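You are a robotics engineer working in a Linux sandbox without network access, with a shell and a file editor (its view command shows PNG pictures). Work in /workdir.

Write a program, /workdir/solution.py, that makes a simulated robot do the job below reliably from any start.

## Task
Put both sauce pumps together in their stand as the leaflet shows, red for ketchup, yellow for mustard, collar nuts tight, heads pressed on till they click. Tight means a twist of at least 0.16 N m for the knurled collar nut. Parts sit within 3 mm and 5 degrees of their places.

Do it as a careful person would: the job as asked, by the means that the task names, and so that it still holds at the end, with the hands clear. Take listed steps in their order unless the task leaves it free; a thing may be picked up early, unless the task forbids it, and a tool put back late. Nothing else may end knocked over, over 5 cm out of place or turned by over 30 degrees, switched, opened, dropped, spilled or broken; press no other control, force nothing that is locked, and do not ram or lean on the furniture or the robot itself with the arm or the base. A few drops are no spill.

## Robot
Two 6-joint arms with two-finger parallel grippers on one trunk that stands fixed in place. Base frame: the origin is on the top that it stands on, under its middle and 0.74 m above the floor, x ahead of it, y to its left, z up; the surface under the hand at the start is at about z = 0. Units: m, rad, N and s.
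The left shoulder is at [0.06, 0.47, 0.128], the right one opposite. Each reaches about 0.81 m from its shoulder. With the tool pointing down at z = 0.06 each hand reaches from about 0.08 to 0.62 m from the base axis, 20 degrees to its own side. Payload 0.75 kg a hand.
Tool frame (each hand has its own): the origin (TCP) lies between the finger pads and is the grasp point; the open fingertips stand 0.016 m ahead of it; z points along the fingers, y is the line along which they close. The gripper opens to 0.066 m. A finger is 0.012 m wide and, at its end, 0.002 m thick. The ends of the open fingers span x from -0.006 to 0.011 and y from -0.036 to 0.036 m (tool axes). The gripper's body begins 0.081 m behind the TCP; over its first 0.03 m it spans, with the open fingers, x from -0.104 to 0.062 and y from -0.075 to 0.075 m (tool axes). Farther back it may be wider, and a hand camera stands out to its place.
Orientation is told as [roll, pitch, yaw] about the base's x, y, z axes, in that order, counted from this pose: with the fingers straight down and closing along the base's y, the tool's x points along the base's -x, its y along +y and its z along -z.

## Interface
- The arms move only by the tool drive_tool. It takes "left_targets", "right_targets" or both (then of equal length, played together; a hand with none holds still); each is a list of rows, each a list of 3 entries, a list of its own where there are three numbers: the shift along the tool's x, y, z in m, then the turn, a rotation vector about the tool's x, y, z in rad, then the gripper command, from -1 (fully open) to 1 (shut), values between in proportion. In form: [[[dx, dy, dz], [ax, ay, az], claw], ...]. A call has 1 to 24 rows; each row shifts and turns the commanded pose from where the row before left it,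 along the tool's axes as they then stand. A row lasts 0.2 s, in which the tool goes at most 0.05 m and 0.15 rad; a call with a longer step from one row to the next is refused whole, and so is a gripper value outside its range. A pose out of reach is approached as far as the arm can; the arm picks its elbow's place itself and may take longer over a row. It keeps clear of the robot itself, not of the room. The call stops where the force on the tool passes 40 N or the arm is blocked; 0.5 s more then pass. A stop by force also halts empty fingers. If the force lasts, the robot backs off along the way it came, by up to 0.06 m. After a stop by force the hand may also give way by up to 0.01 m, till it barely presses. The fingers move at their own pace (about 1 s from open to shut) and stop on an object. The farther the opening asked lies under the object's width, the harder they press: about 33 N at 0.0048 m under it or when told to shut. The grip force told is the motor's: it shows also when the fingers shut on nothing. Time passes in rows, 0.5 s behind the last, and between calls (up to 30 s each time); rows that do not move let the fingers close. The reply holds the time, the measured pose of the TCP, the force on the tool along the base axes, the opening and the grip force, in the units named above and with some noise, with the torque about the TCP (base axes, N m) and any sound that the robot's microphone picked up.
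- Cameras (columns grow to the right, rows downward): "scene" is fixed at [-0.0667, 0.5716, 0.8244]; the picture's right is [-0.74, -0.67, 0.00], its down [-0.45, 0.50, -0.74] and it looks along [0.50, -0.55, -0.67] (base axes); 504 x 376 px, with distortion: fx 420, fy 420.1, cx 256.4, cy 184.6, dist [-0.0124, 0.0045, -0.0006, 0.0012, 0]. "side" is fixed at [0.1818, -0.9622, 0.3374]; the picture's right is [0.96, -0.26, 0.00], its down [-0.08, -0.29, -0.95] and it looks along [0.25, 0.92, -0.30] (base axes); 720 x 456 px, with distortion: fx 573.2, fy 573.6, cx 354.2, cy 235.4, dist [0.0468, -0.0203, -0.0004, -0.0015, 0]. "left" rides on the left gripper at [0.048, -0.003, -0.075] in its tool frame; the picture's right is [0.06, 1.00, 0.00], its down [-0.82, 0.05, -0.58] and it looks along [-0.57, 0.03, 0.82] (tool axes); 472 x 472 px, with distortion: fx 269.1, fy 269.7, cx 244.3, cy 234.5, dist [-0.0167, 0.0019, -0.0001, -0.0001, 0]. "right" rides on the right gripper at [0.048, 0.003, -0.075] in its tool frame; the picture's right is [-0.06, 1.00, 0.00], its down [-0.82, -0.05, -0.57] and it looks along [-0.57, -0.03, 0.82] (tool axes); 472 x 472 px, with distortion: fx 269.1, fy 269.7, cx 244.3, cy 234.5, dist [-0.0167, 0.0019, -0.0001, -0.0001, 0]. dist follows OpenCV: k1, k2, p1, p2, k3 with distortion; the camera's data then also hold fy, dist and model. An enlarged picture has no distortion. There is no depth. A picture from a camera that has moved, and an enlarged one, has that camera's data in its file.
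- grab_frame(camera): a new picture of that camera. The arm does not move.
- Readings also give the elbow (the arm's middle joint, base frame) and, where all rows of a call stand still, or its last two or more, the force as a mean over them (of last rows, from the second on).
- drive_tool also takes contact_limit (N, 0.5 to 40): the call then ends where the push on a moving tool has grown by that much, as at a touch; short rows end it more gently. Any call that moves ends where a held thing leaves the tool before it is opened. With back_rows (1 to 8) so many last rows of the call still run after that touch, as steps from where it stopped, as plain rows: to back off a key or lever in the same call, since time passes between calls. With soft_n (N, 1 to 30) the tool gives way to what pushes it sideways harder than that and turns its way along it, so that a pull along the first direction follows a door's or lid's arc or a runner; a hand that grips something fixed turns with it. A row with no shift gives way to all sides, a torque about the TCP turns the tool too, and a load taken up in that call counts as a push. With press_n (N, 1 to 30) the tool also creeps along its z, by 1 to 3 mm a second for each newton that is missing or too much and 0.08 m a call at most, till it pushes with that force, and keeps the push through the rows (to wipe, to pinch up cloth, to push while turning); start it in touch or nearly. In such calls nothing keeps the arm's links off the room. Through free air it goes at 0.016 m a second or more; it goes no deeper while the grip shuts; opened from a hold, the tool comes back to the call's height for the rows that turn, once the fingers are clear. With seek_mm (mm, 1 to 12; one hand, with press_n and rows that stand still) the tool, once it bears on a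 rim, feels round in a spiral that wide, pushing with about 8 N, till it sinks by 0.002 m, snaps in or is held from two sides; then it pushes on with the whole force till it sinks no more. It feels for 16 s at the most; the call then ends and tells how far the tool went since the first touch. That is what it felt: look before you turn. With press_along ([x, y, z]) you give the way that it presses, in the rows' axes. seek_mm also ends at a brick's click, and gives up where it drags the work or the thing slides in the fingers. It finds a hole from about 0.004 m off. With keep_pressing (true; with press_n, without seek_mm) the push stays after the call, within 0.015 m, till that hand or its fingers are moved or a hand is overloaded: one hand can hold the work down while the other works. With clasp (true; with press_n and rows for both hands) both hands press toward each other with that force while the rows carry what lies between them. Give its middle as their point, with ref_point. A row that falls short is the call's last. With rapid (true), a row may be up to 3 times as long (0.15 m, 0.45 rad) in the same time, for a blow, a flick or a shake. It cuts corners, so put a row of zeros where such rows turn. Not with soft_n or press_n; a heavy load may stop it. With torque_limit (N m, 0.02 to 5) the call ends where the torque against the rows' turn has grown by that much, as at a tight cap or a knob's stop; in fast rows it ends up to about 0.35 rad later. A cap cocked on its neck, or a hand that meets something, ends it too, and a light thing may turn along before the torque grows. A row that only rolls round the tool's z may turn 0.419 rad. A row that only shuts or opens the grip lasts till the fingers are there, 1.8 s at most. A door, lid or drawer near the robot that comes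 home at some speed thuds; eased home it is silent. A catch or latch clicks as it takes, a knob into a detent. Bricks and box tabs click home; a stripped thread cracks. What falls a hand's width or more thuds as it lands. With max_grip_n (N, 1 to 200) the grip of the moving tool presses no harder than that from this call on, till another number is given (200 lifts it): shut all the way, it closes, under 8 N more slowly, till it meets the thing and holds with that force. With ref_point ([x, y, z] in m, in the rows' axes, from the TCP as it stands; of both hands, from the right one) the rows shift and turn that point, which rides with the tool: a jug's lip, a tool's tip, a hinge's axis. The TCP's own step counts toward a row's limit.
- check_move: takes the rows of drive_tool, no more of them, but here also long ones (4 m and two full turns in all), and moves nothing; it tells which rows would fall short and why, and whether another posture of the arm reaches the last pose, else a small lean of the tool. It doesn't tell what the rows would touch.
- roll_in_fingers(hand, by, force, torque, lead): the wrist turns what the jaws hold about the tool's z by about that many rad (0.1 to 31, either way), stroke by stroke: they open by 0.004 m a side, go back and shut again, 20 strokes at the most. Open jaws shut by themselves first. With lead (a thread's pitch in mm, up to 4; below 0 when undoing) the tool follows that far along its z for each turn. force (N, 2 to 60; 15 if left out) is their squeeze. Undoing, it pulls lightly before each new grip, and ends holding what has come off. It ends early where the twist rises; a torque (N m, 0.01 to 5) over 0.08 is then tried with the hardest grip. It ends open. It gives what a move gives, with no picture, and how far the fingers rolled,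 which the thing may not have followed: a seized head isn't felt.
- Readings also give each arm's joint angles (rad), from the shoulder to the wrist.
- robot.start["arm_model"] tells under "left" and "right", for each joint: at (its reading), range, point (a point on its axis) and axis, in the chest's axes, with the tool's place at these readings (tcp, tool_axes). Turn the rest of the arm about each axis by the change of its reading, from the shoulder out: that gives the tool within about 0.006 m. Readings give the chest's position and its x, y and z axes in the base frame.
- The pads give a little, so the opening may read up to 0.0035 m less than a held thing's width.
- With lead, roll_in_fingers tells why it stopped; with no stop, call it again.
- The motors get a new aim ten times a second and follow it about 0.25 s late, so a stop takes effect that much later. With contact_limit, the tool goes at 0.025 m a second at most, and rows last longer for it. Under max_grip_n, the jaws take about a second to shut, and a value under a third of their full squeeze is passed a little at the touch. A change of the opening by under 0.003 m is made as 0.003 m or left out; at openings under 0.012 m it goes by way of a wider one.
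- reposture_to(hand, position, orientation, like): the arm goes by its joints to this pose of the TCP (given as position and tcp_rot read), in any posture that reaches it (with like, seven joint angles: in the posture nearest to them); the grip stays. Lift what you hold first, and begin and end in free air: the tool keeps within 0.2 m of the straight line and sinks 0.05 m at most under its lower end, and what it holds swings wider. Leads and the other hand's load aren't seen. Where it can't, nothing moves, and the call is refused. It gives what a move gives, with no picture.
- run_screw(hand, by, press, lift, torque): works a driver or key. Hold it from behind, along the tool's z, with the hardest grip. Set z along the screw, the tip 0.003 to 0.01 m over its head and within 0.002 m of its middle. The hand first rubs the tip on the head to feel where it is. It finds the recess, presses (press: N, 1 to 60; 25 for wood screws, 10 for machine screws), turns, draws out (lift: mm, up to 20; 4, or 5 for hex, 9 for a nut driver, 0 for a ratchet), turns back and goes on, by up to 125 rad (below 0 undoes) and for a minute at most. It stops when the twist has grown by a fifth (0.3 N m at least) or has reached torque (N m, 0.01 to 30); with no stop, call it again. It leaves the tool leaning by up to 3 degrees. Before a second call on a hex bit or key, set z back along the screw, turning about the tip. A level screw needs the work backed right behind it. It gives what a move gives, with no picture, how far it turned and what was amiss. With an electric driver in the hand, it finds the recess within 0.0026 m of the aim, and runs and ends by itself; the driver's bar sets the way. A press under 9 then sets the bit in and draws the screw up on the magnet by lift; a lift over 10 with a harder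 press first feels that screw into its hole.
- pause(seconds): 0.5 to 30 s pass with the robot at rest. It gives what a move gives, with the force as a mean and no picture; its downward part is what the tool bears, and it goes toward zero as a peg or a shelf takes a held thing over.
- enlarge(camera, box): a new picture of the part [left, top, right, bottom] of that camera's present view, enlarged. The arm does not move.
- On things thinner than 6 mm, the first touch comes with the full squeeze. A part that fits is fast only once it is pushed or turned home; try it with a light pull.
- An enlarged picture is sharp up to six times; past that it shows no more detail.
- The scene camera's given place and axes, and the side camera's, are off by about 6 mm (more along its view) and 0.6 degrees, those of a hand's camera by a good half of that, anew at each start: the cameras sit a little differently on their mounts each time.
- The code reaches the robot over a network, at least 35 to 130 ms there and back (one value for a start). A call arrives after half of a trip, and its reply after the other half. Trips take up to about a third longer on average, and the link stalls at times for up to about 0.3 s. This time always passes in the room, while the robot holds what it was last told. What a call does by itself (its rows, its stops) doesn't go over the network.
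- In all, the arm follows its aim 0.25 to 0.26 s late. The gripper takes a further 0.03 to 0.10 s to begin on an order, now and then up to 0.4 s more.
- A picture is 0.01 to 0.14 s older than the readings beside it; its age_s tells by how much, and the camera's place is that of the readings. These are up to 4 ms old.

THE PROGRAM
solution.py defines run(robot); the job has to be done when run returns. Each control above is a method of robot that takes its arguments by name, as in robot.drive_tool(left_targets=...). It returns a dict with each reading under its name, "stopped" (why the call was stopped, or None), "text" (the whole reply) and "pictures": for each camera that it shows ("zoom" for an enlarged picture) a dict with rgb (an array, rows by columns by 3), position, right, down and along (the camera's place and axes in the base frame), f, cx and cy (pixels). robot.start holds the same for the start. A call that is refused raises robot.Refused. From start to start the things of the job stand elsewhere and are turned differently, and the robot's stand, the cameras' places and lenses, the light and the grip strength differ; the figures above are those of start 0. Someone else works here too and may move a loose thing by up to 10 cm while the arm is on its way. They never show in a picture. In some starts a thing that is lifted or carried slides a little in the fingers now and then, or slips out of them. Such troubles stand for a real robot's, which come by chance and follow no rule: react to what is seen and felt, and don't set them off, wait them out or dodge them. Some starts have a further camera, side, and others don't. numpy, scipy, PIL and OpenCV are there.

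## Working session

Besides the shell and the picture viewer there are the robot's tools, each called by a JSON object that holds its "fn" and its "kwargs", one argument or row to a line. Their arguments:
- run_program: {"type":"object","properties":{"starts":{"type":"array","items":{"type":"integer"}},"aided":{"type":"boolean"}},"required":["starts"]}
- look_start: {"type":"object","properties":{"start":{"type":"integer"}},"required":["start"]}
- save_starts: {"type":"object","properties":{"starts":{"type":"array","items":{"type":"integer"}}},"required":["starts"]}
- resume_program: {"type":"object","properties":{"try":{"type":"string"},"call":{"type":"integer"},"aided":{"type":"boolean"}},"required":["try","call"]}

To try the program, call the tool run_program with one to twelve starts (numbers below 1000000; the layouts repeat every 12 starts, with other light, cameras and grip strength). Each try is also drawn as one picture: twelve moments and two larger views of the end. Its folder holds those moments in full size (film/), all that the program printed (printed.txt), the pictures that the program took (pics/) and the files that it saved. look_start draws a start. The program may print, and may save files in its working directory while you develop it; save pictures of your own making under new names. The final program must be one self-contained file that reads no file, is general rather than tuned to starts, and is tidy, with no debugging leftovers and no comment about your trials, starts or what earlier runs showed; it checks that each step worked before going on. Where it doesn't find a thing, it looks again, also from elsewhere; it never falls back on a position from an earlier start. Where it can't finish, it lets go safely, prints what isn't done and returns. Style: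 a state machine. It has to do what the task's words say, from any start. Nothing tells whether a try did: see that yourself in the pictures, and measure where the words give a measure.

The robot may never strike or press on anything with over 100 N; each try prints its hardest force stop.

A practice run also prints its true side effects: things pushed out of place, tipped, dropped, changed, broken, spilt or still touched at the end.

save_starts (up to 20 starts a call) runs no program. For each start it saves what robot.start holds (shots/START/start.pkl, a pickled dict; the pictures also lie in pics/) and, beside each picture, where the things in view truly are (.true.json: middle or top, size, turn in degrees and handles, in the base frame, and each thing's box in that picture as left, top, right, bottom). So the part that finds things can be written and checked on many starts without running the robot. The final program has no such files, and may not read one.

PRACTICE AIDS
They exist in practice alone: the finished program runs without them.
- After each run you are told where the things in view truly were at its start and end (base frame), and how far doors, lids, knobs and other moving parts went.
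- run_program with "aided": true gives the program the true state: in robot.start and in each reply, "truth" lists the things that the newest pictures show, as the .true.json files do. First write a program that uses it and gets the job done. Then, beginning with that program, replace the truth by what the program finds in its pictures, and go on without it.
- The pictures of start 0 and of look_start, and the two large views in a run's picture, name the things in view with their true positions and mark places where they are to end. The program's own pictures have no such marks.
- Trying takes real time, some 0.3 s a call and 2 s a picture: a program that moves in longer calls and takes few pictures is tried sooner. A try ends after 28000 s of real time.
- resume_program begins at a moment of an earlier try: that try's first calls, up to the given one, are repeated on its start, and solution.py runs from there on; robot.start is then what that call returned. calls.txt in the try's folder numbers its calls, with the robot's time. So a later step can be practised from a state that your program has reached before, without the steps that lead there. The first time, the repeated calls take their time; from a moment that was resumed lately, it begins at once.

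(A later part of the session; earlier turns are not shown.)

```bash
cd /workdir && cat src/80_planner.py dev/dbg.py dev/dry.py dev/ed.py build.sh dev/x3.py dev/lg.sh dev/seg.sh dev/stat.py
```

```text
# ---------------------------------------------------------------- choosing grips and ways

class Handling(NamedTuple):
    """How one kind of part is held (mm, N, degrees)."""
    tips: float      # height of the fingertips on it
    top: float
    width: float
    squeeze: float
    steepest: float  # most lean of the fingers


class Seat(NamedTuple):
    """Where one kind of part goes (mm, degrees)."""
    base: str        # what it ends in
    height: float    # and how high in that
    short: float     # how much higher it may stay
    play: float
    sway: float      # how far it may lean there
    gates: list      # on its way: what it is lined up with, the height on that at which the two meet, and its halts over that


HANDLING = {
    "jar": Handling(tips=52, top=80, width=3, squeeze=30, steepest=30),
    "lid": Handling(tips=13, top=27, width=36, squeeze=20, steepest=30),
    "barrel": Handling(tips=97, top=104, width=28, squeeze=25, steepest=60),
    "ball": Handling(tips=-3, top=7, width=14, squeeze=10, steepest=60),
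    "spring": Handling(tips=38, top=56, width=19.5, squeeze=10, steepest=60),
    "piston": Handling(tips=58, top=88, width=11.6, squeeze=20, steepest=60),
    "nut": Handling(tips=7, top=26, width=46, squeeze=20, steepest=50),
    "head": Handling(tips=6, top=24, width=31.5, squeeze=25, steepest=50),
}
SEATS = {
    "jar": Seat("stand", BAY_FLOOR, short=3, play=0.8, sway=0.3, gates=[("stand", 41, (12, 3, -6, -32.5))]),
    "lid": Seat("jar", 73, short=2.5, play=1.0, sway=0.4, gates=[("jar", 78.5, (12, 3, -5.5))]),
    "barrel": Seat("lid", -63, short=3, play=0.8, sway=0.5, gates=[("lid", 27, (12, 3, -6, -90))]),
    "ball": Seat("barrel", 10.5, short=4, play=0.1, sway=0, gates=[("barrel", 104, (18, 9))]),
    "spring": Seat("barrel", 4.5, short=12, play=0.1, sway=0, gates=[("barrel", 104, (12, 3, -7, -35))]),
    "piston": Seat("barrel", 60.5, short=4, play=0.3, sway=1.5, gates=[("barrel", 104, (12, 3, -6, -43.5))]),
    "nut": Seat("lid", 27, short=1.7, play=0.8, sway=1.5, gates=[("piston", 65, (33, 3, -16)), ("barrel", 93, (4, -3))]),
    "head": Seat("piston", 82.5, short=3, play=0.3, sway=1.5, gates=[("piston", 88, (12, 3, -5.5))]),
}
PAD, TIP, POINT = np.array([(2, 0, 10), (2.5, 0, 13), (2.8, 0, 16)]) * MM
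CRUISE = 0.13


class Halt(NamedTuple):
    """A point of a part's way down: upright, so high over a mouth on a guide, or on the table (None)."""
    guide: Thing
    mouth: np.ndarray
    height: float

    def at(self, higher=0.0):
        """The part's pose there."""
        rise = Z * (self.height + higher)
        if self.guide is None:
            return shifted(self.mouth, rise)
        square = self.guide if self.guide.kind == "jar" else self.guide.lineage()[0]
        return pose((self.guide.pose @ self.mouth)[:3, 3], square.pose[:3, :3]) @ pose(rise)


def wide(kind):
    """The opening with which the fingers go round a part."""
    return min(Arm.OPEN, (HANDLING[kind].width + 20) * MM)


def hover(kind):
    """How far above its grip the hand waits and looks."""
    return max(HANDLING[kind].top - HANDLING[kind].tips + 18, 35) * MM


def grips(kind):
    """Tool poses in the part's frame."""
    handling = HANDLING[kind]
    if kind == "jar":
        holds = [(rot(Z * k * 90 * DEG) @ Y * 36 * MM, (k + flip) * 90 * DEG) for k in range(4) for flip in (0, 2)]
    else:
        holds = [(0 * Z, k * 15 * DEG) for k in range(24) if kind != "head" or 3 <= k % 12 <= 9]
    for tilt in np.arange(0, handling.steepest + 1, 10) * DEG:
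        height = handling.tips + 6 * math.cos(tilt) + 6 * math.sin(tilt)
        for point, azimuth in holds:
            axes = tool_axes(azimuth, tilt)
            yield pose(-axes @ TIP if kind == "ball" else point + Z * height * MM - axes @ PAD, axes)


def alike(kind, in_tool):
    """The part's poses in the tool that can't be told from this one."""
    if kind == "ball":
        return [pose(in_tool[:3, 3], grip[:3, :3].T) for grip in grips(kind)]
    return [in_tool @ flat(yaw=2 * math.pi * k / SHAPES[kind].turns) for k in range(SHAPES[kind].turns)]


def gap(points, boxes):
    """The least distance from these points to these boxes, up to 5 cm; below zero inside."""
    points = points[((points > boxes[:, 0].min(0) - 0.05) & (points < boxes[:, 1].max(0) + 0.05)).all(1)]
    return float((abs(points[:, None] - boxes.mean(1)) - (boxes[:, 1] - boxes[:, 0]) / 2).max(2).min(initial=0.05))


def post(centre, *tiers):
    """Points round an upright post, given as tiers of radius and top."""
    tops = [0] + [top for _, top in tiers]
    return np.concatenate([circle(int(radius / 0.003)) * radius + (*centre[:2], z)
                           for (radius, top), low in zip(tiers, tops) for z in steps(low, top, 0.02)])


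class Space:
    """What a hand, and the part that it carries, must keep clear of."""

    def __init__(self, cloud, opening, part=None, in_tool=None):
        self.cloud, self.tall = cloud, cloud[cloud[:, 2] > 0.1]
        self.bodies = [(np.eye(4), hand_boxes(opening))]
        if part:
            self.bodies.append((in_tool, part.shape.bounds()))
        self.corners = np.concatenate([apply(frame, grid(*box.T)) for frame, boxes in self.bodies for box in boxes])

    def height(self, tool):
        return float(apply(tool, self.corners)[:, 2].min())

    def gap(self, tool):
        return min([self.height(tool)] + [gap(apply(inv(tool @ frame), self.cloud), boxes) for frame, boxes in self.bodies])

    def forearm_gap(self, arm, joints):
        elbow, wrist = arm.chain.links(joints + arm.bend(joints))[1][[2, 4]]
        along = np.clip((self.tall - elbow) @ (wrist - elbow) / norm(wrist - elbow) ** 2, 0, 1)
        return float(np.linalg.norm(self.tall - elbow - along[:, None] * (wrist - elbow), axis=1).min()) - 0.045

    def cost(self, arm, tool, rise):
        """How awkward it is to come straight down to this tool pose from so far above."""
        cost = 0.0
        for height in (rise, 0.0):
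            joints = arm.joints_for(shifted(tool, Z * height))
            if joints is None:
                return math.inf
            cost += (max(0, arm.chain.stretch(joints) - 0.92) / 0.04) ** 2 + 0.1 * joints[5] ** 2 + 0.3 * joints[3] ** 2
        least = min([self.forearm_gap(arm, joints)] + [self.gap(shifted(tool, Z * z)) for z in steps(0, rise, 0.025)])
        return cost + (max(0, 0.012 - least) / 0.005) ** 2 if least > 0.5 * MM else math.inf

    def passable(self, arm, start, end, ends, cruise, margin):
        """Whether the line between these joints keeps clear and high, the more so the farther from the way's ends."""
        count = 2 + int(abs((end - start) * (0.6, 0.6, 0.45, 0.3, 0.3, 0.15)).sum() / 0.02)
        for share in sorted(np.linspace(0, 1, count), key=lambda s: abs(s - 0.5)):
            joints = start + (end - start) * share
            tool = arm.tool_at(joints)
            aside = [(between(tool, at), least, height) for at, least, height in ends]
            clear = min([margin] + [least + 0.3 * norm(step * (1, 1, 1, 0.1, 0.1, 0.1)) for step, least, _ in aside])
            high = min([cruise] + [height + 1.5 * max(norm(step[:2]) - 0.03, 0) for step, _, height in aside])
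            if self.height(tool) < high or self.gap(tool) < clear or self.forearm_gap(arm, joints) < min(clear, 0):
                return False
        return True

    def route(self, arm, goal):
        """Joint readings that lead to goal clear of everything; where it can be, higher than all loose things."""
        start, end = arm.joints, arm.joints_for(goal)
        if end is None:
            raise NoWay(f"the {arm.side} arm can't reach there")
        ends = [(at, self.gap(at) - 2 * MM, self.height(at) - 5 * MM) for at in (arm.pose, goal)]
        random = np.random.default_rng(0)

        def stops(near):
            for _ in range(120):
                lift, back, side = random.uniform(0, 1, 3) * (0.25, 0.25, 0.2) * random.uniform(0.3, 1, 3)
                tool = arm.tool_at(near + ((start + end) / 2 - near) * random.uniform(0, 1) ** 2)
                inward = unit((arm.chain.shoulder - tool[:3, 3]) * (1, 1, 0))
                stop = arm.joints_for(shifted(tool, Z * lift + inward * back + np.cross(Z, inward) * side * random.uniform(-1, 1)))
                if stop is not None:
                    yield stop

        def length(way):
            return sum(norm(there - here) for here, there in zip([start, *way], way))

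        def free(here, there):
            key = id(here), id(there), cruise, margin
            if key not in tested:
                tested[key] = self.passable(arm, here, there, ends, cruise, margin)
            return tested[key]

        early, late, tested = list(stops(start)), list(stops(end)), {}
        ways = [[end]] + [[stop, end] for stop in early + late] + [[a, b, end] for a in early[:40] for b in late[:40]]
        ways.sort(key=lambda way: length(way) + 0.3 * len(way))
        for cruise, margin in ((CRUISE, 0.03), (0.0, 0.025), (0.0, 0.012)):
            for way in ways:
                legs = list(zip([start, *way], way))
                if all(free(*leg) for leg in [legs[0], legs[-1], *legs[1:-1]]):
                    return way
        raise NoWay(f"no clear way for the {arm.side} arm")


class Planner:
    """Chooses arm and grip for a part and, where no arm can well take it all the way, a place in between."""

    DETOUR = 12.0

    def __init__(self, cell, part, whim=0):
        """With some whim the choice differs from try to try."""
        self.cell, self.part, self.kind, self.known = cell, part, part.kind, {}
        self.whim, self.random = whim, np.random.default_rng(whim)
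        self.space = Space(cell.cloud(part), wide(part.kind))

    def cost(self, arm, tool, rise):
        key = arm, rise, *np.round(tool[:3], 4).ravel()
            slant = math.acos(np.clip(-tool[2, 2], -1, 1)) / (30 * DEG if self.kind == "ball" else 15 * DEG)
            self.known[key] = 0.5 * slant ** 2 + self.space.cost(arm, tool, rise) + self.random.uniform(0, self.whim)

    def bring(self, arm, in_tool, way):
        """The cost of taking the part down this way, and the pose in the tool to reckon with for that."""
        goal = way[-1].at()
        rise = round(way[0].at(0.01)[2, 3] - goal[2, 3], 3)
        return min(((self.cost(arm, goal @ inv(held), rise), held) for held in alike(self.kind, in_tool)), key=first)

    def direct(self, start, way):
        """Cost, arm and grip for one move from start and down the way."""
        takes = [(self.cost(arm, start @ grip, hover(self.kind)), arm, grip)
                 for arm in self.cell.arms for grip in grips(self.kind)]
        best = math.inf, None, None
        for cost, arm, grip in sorted(takes, key=first):
            if cost < best[0]:
                best = min(best, (cost + self.bring(arm, inv(grip), way)[0], arm, grip), key=first)
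        return best

    def spots(self, arms):
        """Ways down to free places on the table, those first that these arms reach best."""
        def ease(spot):
            tools = [(arm, pose(spot + Z * 0.08, tool_axes(heading(spot - arm.chain.shoulder)))) for arm in arms]
            return sum(min(self.cost(arm, tool, 0.05), 10) for arm, tool in tools) - 20 * room(spot)

        def room(spot):
            return min(np.linalg.norm((self.space.cloud - spot)[:, :2], axis=1).min() - radius, 0.07)

        radius = np.linalg.norm(self.part.shape.cloud[:, :2], axis=1).max()
        free = sorted((spot for spot in self.cell.table if room(spot) > 0.025), key=ease)
        yaw = heading(self.cell.stand.pose[:3, 0])
        return [[Halt(None, flat(*spot, yaw), height) for height in (0.01, 0.0)] for spot in free]

    def plan(self, way):
        """Arm, grip and way down for the part's next move."""
        cost, arm, grip = self.direct(self.part.pose, way)
        options = [(cost, arm, grip, way)]
        if cost > self.DETOUR and self.kind != "ball":
            for spot in self.spots(self.cell.arms)[:4]:
                cost, arm, grip = self.direct(self.part.pose, spot)
                options.append((self.DETOUR + cost + self.direct(spot[-1].at(), way)[0], arm, grip, spot))
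        cost, *move = min(options, key=first)
        if cost == math.inf:
            raise Trouble(f"no arm can move {self.part}")
        return move

    def put_down(self, arm):
        """A way down to the table for the part as this arm holds it."""
        for spot in self.spots(self.cell.arms):
            if self.bring(arm, self.part.local, spot)[0] < 3 * self.DETOUR:
                return spot
        raise Trouble(f"no place to put {self.part} down")

    def from_above(self, axis, point, tilts):
        """Arm and tool pose (in the part's frame) that have this point of the tool on the part's axis."""
        poses = [pose(axis - axes @ point, axes) for tilt in tilts for axes in (tool_axes(k * 15 * DEG, tilt) for k in range(24))]
        cost, arm, grip = min(((self.cost(arm, self.part.pose @ grip, 0.03), arm, grip)
                               for arm in self.cell.arms for grip in poses), key=first)
        if cost == math.inf:
            raise Trouble(f"no arm reaches {self.part} from above")
        return arm, grip
# ---- development hooks
import pickle, time, os, sys, traceback, builtins
np.set_printoptions(precision=1, suppress=True, linewidth=200)
U6 = np.r_[[1000] * 3, [1 / DEG] * 3]
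LOG = open('log.txt', 'w', buffering=1)
def say(*a): builtins.print(*a, file=LOG)
def print(*a):
    say('PRINT', *a); builtins.print(str(' '.join(map(str, a)))[:110]) if D.prints < 7 or not str(a[0]).startswith('trouble') else 0; D.prints += 1
class D: n = 0; ov = None; view = None; moves = []; calls = 0; robot = None; truth = []; known = {}; save = True; t = 0; prints = 0; quiet = False; stop = None
def flush(keep=0):
    while len(D.ovs) > keep:
        view = next(iter(D.ovs)); ov = D.ovs.pop(view)
        if D.save: os.makedirs('ov', exist_ok=True); cv2.imwrite('ov/%04d.jpg' % view.n, ov[..., ::-1], [1, 80])
D.ovs = {}; D.fits = []
_vinit = View.__init__
def _vinit2(self, *a): _vinit(self, *a); self.n = D.calls
View.__init__ = _vinit2
_init = Fit.__init__
def _fit(self, view, frame, cov, points, tangents):
    _init(self, view, frame, cov, points, tangents)
    D.last = 'n%d q%.2f b%.0f s%.1f %s' % (len(points), self.quality, self.blur, self.surprise, self.step * U6)
    if D.quiet: return
    if view not in D.ovs:
        flush(3); D.ovs[view] = cv2.resize(view.rgb, None, fx=1.3, fy=1.3, interpolation=cv2.INTER_CUBIC)
    for f, c, r in ((frame, (255, 0, 255), 4), (nudge(frame, self.step), (0, 255, 255) if self.quality > Eyes.SURE else (0, 0, 255), 7)):
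        for u in view.project(apply(f, points)): cv2.circle(D.ovs[view], tuple(int(v) for v in np.round(np.clip(((u + .5) * 1.3 - .5) * 8, -1e5, 1e5))), r, c, -1, cv2.LINE_AA, 3)
Fit.__init__ = _fit
_efit = Eyes.fit
def _efit2(self, view, thing):
    r = _efit(self, view, thing)
    if not D.quiet and r[0]: D.fits.append((view.n, thing.kind, nudge(r[0].frame, r[0].step), r[0].quality, r[0].points, view.camera.name, thing.parent is not None and not isinstance(thing.parent, Thing)))
    if not D.quiet and r[0]: say('   fit c%d %s x%.1f %-9s' % (view.n, view.camera.name[:2], view.focal / view.camera.lens.focal, (thing.colour or '-')[0] + thing.kind), D.last)
    return r
Eyes.fit = _efit2
_look = Eyes.look
def _look2(self, cameras, things, frame=()):
    r = _look(self, cameras, things, frame)
    if not D.quiet: say('   LOOK c%d' % D.calls, '+'.join(c.name[:2] for c in cameras), ' '.join('%s:%s' % (t.kind, '-' if q is None else '%.2f' % q) for t, q in r.items()))
    return r
Eyes.look = _look2
def _quiet(name):
    f = getattr(Finder, name)
    def g(self, thing, shots, *a):
        D.quiet = True; t = time.process_time()
        try: r = f(self, thing, shots, *a)
        finally: D.quiet = False
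        say('  ', name, thing, len(shots), r, thing.pose[:3, 3] * 1e3, 'yaw %.0f lean %.0f cpu %.1f' % (heading(thing.pose[:3, 0]) / DEG, lean(thing.pose) / DEG, time.process_time() - t)); return r
    setattr(Finder, name, g)
_quiet('find'); _quiet('recheck')
def extra(r): return [l for l in r['text'].split('\n') if not l.startswith(('left', 'right', 'chest', 't:'))]
class Spy:
    def __init__(s, r): D.robot = s; s.r = r; s.start = r.start; s.Refused = r.Refused; s.note(r.start)
    def note(s, r):
        D.t = r.get('t', D.t)
        if r.get('truth'):
            t = r['truth']; D.truth = t['things'] if isinstance(t, dict) and 'things' in t else t
    def __getattr__(s, k):
        f = getattr(s.r, k)
        def g(**a):
            D.calls += 1; r = f(**a); s.note(r)
            if k not in ('enlarge', 'grab_frame'):
                D.moves.append((D.calls, k, {x: y for x, y in a.items() if 'targets' not in x}, {x: y for x, y in r.items() if x not in ('pictures', 'truth', 'text')}))
                if extra(r): say('  NOTE c%d' % D.calls, extra(r))
            return r
        return g
_drive = Arm.drive
def _drive2(self, path, *a, **k):
    b = self.pose; _drive(self, path, *a, **k)
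    say('    c%d %s drive%d %s miss %s F %s w %.1f' % (D.calls, self.side[0], len(path), between(b, self.tool_at(path[-1]))[:3] * 1e3, between(self.tool_at(path[-1]), self.pose)[:3] * 1e3, np.array(self.reply[self.side + '_force']), self.opening * 1e3))
Arm.drive = _drive2
_push = Arm.push
def _push2(self, f):
    r = _push(self, f); say('    c%d push F %.1f at %s' % (D.calls, r, self.pose[:3, 3] * 1e3)); return r
Arm.push = _push2
_gb = Eyes.green_bore
def _gb2(self, camera, barrel):
    pc = np.percentile
    def spy(a, q):
        r = pc(a, q)
        if q == 90: say('   GREEN c%d %.2f off-axis %.0f' % (D.calls, r, math.acos(unit(camera.pose[:3, 3] - apply(barrel.pose, Z * .1))[2]) / DEG))
        return r
    np.percentile = spy
    try: return _gb(self, camera, barrel)
    finally: np.percentile = pc
Eyes.green_bore = _gb2
def tell(part):
    for t in D.truth:
        if t['name'].split()[-1] == part.kind and norm(np.array(t['centre'][:2]) - part.pose[:2, 3]) < .045: say('  TRUTH', t['name'], np.array(t['centre']) * 1e3, 'yaw', t.get('yaw'), 'tilt', t.get('tilt'), '| mine', part.pose[:3, 3] * 1e3, 'yaw %.1f lean %.1f' % (heading(part.pose[:3, 0]) / DEG, lean(part.pose) / DEG), 'stand', [x['yaw'] for x in D.truth if 'stand' in x['name']])
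def _state(name):
    f = getattr(Job, name)
    def g(self):
        p = self.part; a = self.arm; info = ''
        if name == 'choose':
            checkpoint(self)
            if D.stop and self.steps and self.steps[0][1] == D.stop: return self.finish
        if name in ('recover', 'search'): checkpoint(self)
        if name == 'reach': info = '%s tilt %.0f az %.0f -> %s' % (a.side, math.acos(np.clip(-self.over_part()[2, 2], -1, 1)) / DEG, heading(-self.over_part()[:3, 0]) / DEG, self.way[0].guide or self.way[0].mouth[:2, 3] * 1e3)
        if name in ('carry', 'line_up', 'back_off', 'let_go'): info = 'h%.0f inhand %s lean %.1f miss %s tilt %.0f' % (self.way[min(self.halt, len(self.way) - 1)].height * 1e3, (part_shift(self)) * U6, lean(p.pose) / DEG, self.miss(self.way[min(self.halt, len(self.way) - 1)])[:3] * 1e3, math.acos(np.clip(-a.pose[2, 2], -1, 1)) / DEG)
        say('STATE %s c%d t%.0f real%.0f cpu%.0f' % (name, D.calls, D.t, time.time() - T0, time.process_time()), '' if name == 'choose' else p, info)
        try: return f(self)
        finally:
            if name in ('verify', 'tighten', 'press'): say('  RESULT', p, p.local[:3, 3] * 1e3, 'lean %.1f' % (lean(p.local) / DEG)); tell(p)
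    g.__name__ = name; setattr(Job, name, g)
def part_shift(job):
    return min((between(h, job.part.local) for h in alike(job.part.kind, inv(job.grip))), key=lambda s: norm(s[3:]) + 20 * norm(s[:3]))
for _n in 'survey search choose reach grasp carry line_up lower back_off wring let_go verify peer tighten press recover give_up finish'.split(): _state(_n)
class _P(pickle.Pickler):
    def persistent_id(s, o):
        if o is D.robot: return 'robot'
        if isinstance(o, type) and globals().get(o.__name__) is o: return 'class:' + o.__name__
        for k, v in SHAPES.items():
            if o is v: return 'shape:' + k
class _U(pickle.Unpickler):
    def persistent_load(s, p): return D.robot if p == 'robot' else SHAPES[p[6:]] if p.startswith('shape:') else globals()[p[6:]]
def checkpoint(job):
    for a in job.cell.arms: a.reply = {k: v for k, v in a.reply.items() if k not in ('pictures', 'truth')}
    os.makedirs('ck', exist_ok=True)
    with open('ck/%04d.pkl' % D.calls, 'wb') as f: _P(f).dump(job)
def restore(run, call):
    D.calls = call
    return _U(open('/workdir/runs/%s/ck/%04d.pkl' % (run, call), 'rb')).load()
T0 = time.time()
RESUME = None
def run(robot):
    robot = Spy(robot)
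    try:
        if RESUME: job = restore(*RESUME[:2]); job.run(getattr(job, RESUME[2]))
        else: job = Job(robot); job.run(job.survey)
    except Exception: say(traceback.format_exc()); builtins.print(traceback.format_exc()[-400:])
    finally: flush(); pickle.dump(D.moves, open('moves.pkl', 'wb')); pickle.dump(D.fits, open('fits.pkl', 'wb')); say('END c%d t%.0f real%.0f' % (D.calls, D.t, time.time() - T0))
# dry run of the state machine with an ideal robot and no vision
exec(open('/workdir/dev/off.py').read())
class Ideal(Fake):
    Refused=KeyError
    def drive_tool(s,**k): return {}
    def roll_in_fingers(s,**k): return {}
def call(self,rows,**o):
    for r in rows: assert norm(r[0])<.0501 and norm(r[1])<.1501,r
    Ideal.rows+=len(rows); self.opening=(1-self.claw)/2*self.OPEN if self.claw<1 else self.opening
def drive(self,path,pace=.02,learn=0):
    for q in path: self.call(self.rows_to(q,pace)); self.stand_at(q)
Arm.call=call; Arm.drive=drive; Camera.view=lambda s,b=None:None; Eyes.register=lambda s:None
Arm.lower=lambda s,goal,*a:s.move(goal,1e-4)
Arm.roll=lambda s,a,t:(20,True)
def push(s,f): s.heard='snap'; return 5
Arm.push=push
_shut=Arm.shut
def shut(s,f): _shut(s,f); s.opening=HANDLING[job.part.kind].width*MM
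Arm.shut=shut
Eyes.look=lambda s,cams,things,frame=None:{t:.9 for t in things}
Eyes.calibrate=lambda *a:True
Eyes.green_bore=lambda *a:job.part.kind=="ball"
def find(s,thing,shots,near=None):
    p=[p for k,c,p in LAY if k==thing.kind and c==thing.colour][0]; thing.settle(None,p,on_table(.001,.01)); s.eyes.things+=thing.family(); return True
Finder.find=find
_r=Job.reach
def reach(s):
    OUT.append('%s%s:%s%.0f%s'%(s.part.colour[0],s.part.kind[:3],s.arm.side[0].upper(),math.acos(np.clip(-s.over_part()[2,2],-1,1))/DEG,'' if s.way[0].guide else '>%s'%np.round(s.way[0].mouth[:2,3]*100).astype(int))); return _r(s)
Job.reach=reach
_fa=Planner.from_above
def fa(s,*a):
    r=_fa(s,*a); OUT.append('(%s%.0f)'%(r[0].side[0].upper(),math.acos(np.clip(-r[1][2,2],-1,1))/DEG)); return r
Planner.from_above=fa
import collections
WIT=[]
_w=Eyes.witnesses
def w(s,arm,things):
    r=_w(s,arm,things); WIT.append('+'.join(c.name[:2] for c in r) or 'NONE:'+things[-1].kind); return r
Eyes.witnesses=w
for n in map(int,sys.argv[1].split(',')):
    LAY=pickle.load(open(f'/workdir/dev/lay{n}.pkl','rb')); OUT=[]; Ideal.rows=0; t0=time.process_time()
    job=Job(Ideal(n)); job.run(job.survey); print(n,'cpu %.0f rows %d'%(time.process_time()-t0,Ideal.rows),' '.join(OUT),flush=True)
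    print('   witnesses',dict(collections.Counter(WIT)),[np.round(a.joints,1) for a in job.cell.arms]); WIT.clear()
def sub(f, a, b, n=1):
    f = '/workdir/' + f; s = open(f).read(); assert s.count(a) >= 1, (f, a); open(f, 'w').write(s.replace(a, b) if n == 0 else s.replace(a, b, n))
def cut(f, a, b, new):
    f = '/workdir/' + f; s = open(f).read(); i = s.index(a); j = s.index(b, i); open(f, 'w').write(s[:i] + new + s[j:])
G, K, S, A, V, R, E, F, P, C, J, Dg = ['src/%s.py' % n for n in '10_geometry 20_kinematics 30_shapes 40_atlas 50_vision 60_arm 70_eyes 75_finder 80_planner 85_cell 90_job'.split()] + ['dev/dbg.py']
#!/bin/bash
cd /workdir
python3 - "$@" <<'PY'
import sys,glob
parts=[open(f).read().strip('\n') for f in sorted(glob.glob('src/*.py'))+sys.argv[1:]]
open('solution.py','w').write('\n\n\n'.join(parts)+'\n')
PY
python3 -m py_compile solution.py
RESUME = ('021_start10', 1295, 'choose')
#!/bin/bash
# lg.sh run from to [pattern-to-drop]: log lines between calls
python3 - "$@" <<'PY'
import sys,re
run,a,b=sys.argv[1],int(sys.argv[2]),int(sys.argv[3]); drop=sys.argv[4] if len(sys.argv)>4 else None
c=0
for l in open(f'/workdir/runs/{run}/log.txt'):
    m=re.search(r'\bc(\d+)\b',l)
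    if m: c=int(m.group(1))
    if a<=c<=b and not (drop and re.search(drop,l)):
        l=re.sub(r' +',' ',l.rstrip()).replace('[ ','[').replace(' ]',']').replace('. ',' ').replace('.]',']').replace("the ","").replace(" pump's","")
        print(re.sub(r' t\d+ real\d+ cpu\d+','',l)[:200])
PY
#!/bin/bash
# seg.sh run start-regex end-regex drop-regex
awk "/$2/{f=1} f&&/$3/{exit} f" /workdir/runs/$1/log.txt | grep -Ev "$4" | sed "s/  */ /g; s/the //g; s/ pump's//g; s/ t[0-9]* real[0-9]* cpu[0-9]*//; s/STATE //; s/\[ /[/g; s/\. / /g; s/\.\]/]/g; s/ \]/]/g" | cut -c1-125
import re,sys,collections,numpy as np
runs=sys.argv[1:]
S=collections.defaultdict(list)
for run in runs:
    cur=None;last=None
    for l in open(f'/workdir/runs/{run}/log.txt'):
        m=re.match(r"STATE (\w+) c(\d+) t(\d+) real(\d+) cpu(\d+) +(?:the (\w+) pump's (\w+))?",l)
        if not m: continue
        st,c,real=m[1],int(m[2]),int(m[4])
        if st in('reach','tighten','press'):
            key=(m[6],m[7]+('' if st=='reach' else '*'))
            if key!=last: cur=dict(c0=c,r0=real,snag=0,rec=0,col=m[6][0]); S[key[1]].append(cur); last=key
        if cur:
            cur['calls']=c-cur['c0']; cur['real']=real-cur['r0']; cur['snag']+=st=='back_off'; cur['rec']+=st=='recover'
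for k,v in S.items(): print('%-7s'%k,'calls %3.0f real %3.0f'%(np.median([x['calls'] for x in v]),np.median([x['real'] for x in v])),' '.join('%s%d%s'%(x['col'],x['snag'],'!'*min(x['rec'],3)) for x in v))
```

```bash
cd /workdir && for s in 18 19 20; do echo == $s; dev/seg.sh 025_start$s 'STATE press' 'STATE finish' 'fit c|LOOK|drive|STATE (line|lower|carry|grasp|choose|let|veri)' | grep -E 'push|NOTE|RESULT|reach' | cut -c1-80; done; echo; for s in 12 13 18 19 20 22; do awk '/STATE grasp/{k=$NF} /STATE line_up/{f=1} /STATE let_go/{f=0} f&&/drive/{if(!(k in m)||$NF<m[k])m[k]=$NF; if($NF>M[k])M[k]=$NF} END{for(k in m)printf "%s %s-%s  ",k,m[k],M[k]; print ""}' runs/025_start$s/log.txt; done; for s in 12 13 18 19 20 22; do awk '/STATE tighten/{f=1} /STATE choose/{f=0} f&&/LOOK/{for(i=1;i<=NF;i++) if($i~/^nut:/) printf "%s ",substr($i,5)} END{print ""}' runs/025_start$s/log.txt; done
```

```text
== 18
 c1039 push F 10.3 at [289.8 -151.8 199.8]
 c1040 push F 13.2 at [290 -152.2 199.2]
 c1041 push F 14.0 at [289.3 -151.5 198.5]
 NOTE c1042 ['heard: snap']
 c1042 push F 15.0 at [289.2 -152.3 194.9]
 RESULT red head [-0.2 0.1 76.2] lean 4.0
reach c1048 yellow head right tilt 0 az -2 -> yellow piston
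 RESULT yellow head [-0.2 -0.4 84.1] lean 1.8
 c1108 push F 7.9 at [285.4 -263.8 200.8]
 c1109 push F 11.8 at [285.5 -263.8 200.3]
 c1110 push F 12.9 at [285.7 -263.8 199.9]
 c1111 push F 15.8 at [285.8 -263.8 199.3]
 c1112 push F 18.7 at [285.4 -263.7 198.6]
 NOTE c1113 ['heard: snap']
 c1113 push F 17.2 at [284.2 -264.9 194.7]
 RESULT yellow head [-0.2 -0.4 76.1] lean 3.1
== 19
 c1191 push F 9.8 at [282.6 -124.5 200.9]
 c1192 push F 11.6 at [282.8 -124.6 200]
 c1193 push F 16.9 at [283 -124.7 198.7]
 NOTE c1194 ['heard: snap']
 c1194 push F 13.8 at [283.3 -124.5 195]
 RESULT red head [-0 0.2 75.8] lean 2.8
reach c1200 yellow head right tilt 0 az 3 -> yellow piston
 RESULT yellow head [-0.1 -0.3 84.3] lean 0.4
 c1257 push F 13.3 at [295.1 -233.9 200.1]
 c1258 push F 15.3 at [295.1 -233.8 199.6]
 c1259 push F 17.1 at [295.1 -234 199.2]
 NOTE c1260 ['heard: snap']
 c1260 push F 16.9 at [295 -234.4 195.2]
 RESULT yellow head [-0.1 -0.1 76.3] lean 1.7
== 20
 c1245 push F 1.9 at [404.8 -95.4 204.3]
 c1246 push F 6.6 at [404.1 -96.1 202.7]
 c1247 push F 5.4 at [403.8 -95.8 202.7]
 c1248 push F 11.3 at [403.7 -95.7 201.7]
 c1249 push F 9.9 at [402.6 -97.3 201.4]
 c1250 push F 16.2 at [403.2 -96.5 201.1]
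 c1251 push F 17.1 at [403.4 -96.4 200.7]
 c1252 push F 20.1 at [403.1 -96.3 200.4]
 c1253 push F 24.6 at [402.8 -96.5 199.9]
 c1254 push F 27.5 at [402.1 -97.4 199]
 c1255 push F 27.1 at [402.3 -97.6 197.1]
 c1256 push F 33.2 at [402.4 -97.6 196.8]
 NOTE c1257 ['heard: snap']
 c1257 push F 30.2 at [402.1 -98.1 195]
 RESULT red head [-0.1 -0.1 76.2] lean 2.0
reach c1263 yellow head right tilt 0 az 6 -> yellow piston
 RESULT yellow head [-0.3 -0.5 82.1] lean 2.5
 c1333 push F 7.6 at [408.4 -203.9 200.5]
 c1334 push F 5.5 at [408.1 -204.7 200.7]
 c1335 push F 8.1 at [408.2 -205 200.7]
 c1336 push F 9.5 at [407.9 -205.2 200.4]
 c1337 push F 14.0 at [407.6 -205.2 199.2]
 NOTE c1338 ['heard: snap']
 c1338 push F 16.2 at [406.9 -205.9 196.1]
 RESULT yellow head [-0.1 -0.1 76.7] lean 2.0

jar 2.1-2.1  barrel 26.6-27.3  nut 44.2-44.9  ball 12.7-12.7  lid 34.8-34.8  piston 10.6-10.8  spring 19.3-19.6  head 31.0-31.0  
jar 2.2-2.2  barrel 26.6-27.2  nut 44.8-45.5  ball 12.8-12.8  lid 34.7-35.3  piston 10.6-10.6  spring 19.1-19.8  head 30.4-66.1  
jar 2.2-2.2  barrel 26.6-27.4  nut 44.2-45.5  ball 12.7-12.8  lid 34.8-35.0  piston 10.7-10.8  spring 19.1-19.1  head 30.4-31.1  
jar 2.2-2.2  barrel 26.6-27.3  nut 44.2-44.7  ball 12.8-12.8  lid 34.8-35.0  piston 10.6-10.8  spring 19.1-19.1  head 30.6-30.8  
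jar 2.2-2.2  barrel 26.6-27.4  nut 45.1-45.5  ball 12.9-12.9  lid 34.8-34.8  piston 10.7-10.7  spring 19.2-19.2  head 30.3-31.1  
jar 2.2-2.4  barrel 26.5-26.5  nut 44.2-45.2  ball 12.8-12.8  lid 34.8-34.8  piston 10.7-10.9  spring 19.0-19.7  head 30.4-30.9  
0.81 0.79 0.83 0.86 0.81 0.80 0.86 0.74 0.78 0.83 0.80 0.79 0.87 0.78 0.81 0.88 0.76 0.79 0.85 0.85 0.81 0.83 0.84 0.82 0.81 0.85 0.80 0.80 0.77 0.78 0.78 0.84 
0.87 0.82 0.79 0.76 0.82 0.84 0.88 0.85 0.84 0.87 0.84 0.83 0.81 0.81 0.80 0.79 0.55 0.79 0.80 0.54 0.81 0.83 0.86 0.74 0.76 0.54 
0.85 0.82 0.80 0.84 0.80 0.82 0.87 0.81 0.82 0.85 0.82 0.84 0.84 0.84 0.82 0.81 0.75 0.83 0.85 0.78 0.84 0.80 0.76 0.80 0.83 0.80 
0.81 0.81 0.82 0.86 0.80 0.79 0.85 0.82 0.81 0.84 0.80 0.81 0.86 0.80 0.83 0.85 0.81 0.78 0.81 0.78 0.82 0.81 0.79 0.83 0.80 0.77 
0.79 0.79 0.78 0.87 0.69 0.77 0.87 0.79 0.78 0.86 0.74 0.70 0.85 0.73 0.78 0.85 0.82 0.78 0.85 0.78 0.77 0.84 0.81 0.83 0.83 0.83 0.78 0.83 0.80 0.74 0.74 0.84 0.80 0.82 0.80 
0.80 0.81 0.81 0.83 0.77 0.80 0.88 0.84 0.80 0.80 0.80 0.84 0.82 0.81 0.85 0.80 0.84 0.78 0.80 0.85 0.86 0.82 0.86 0.81 0.82 0.84 
```

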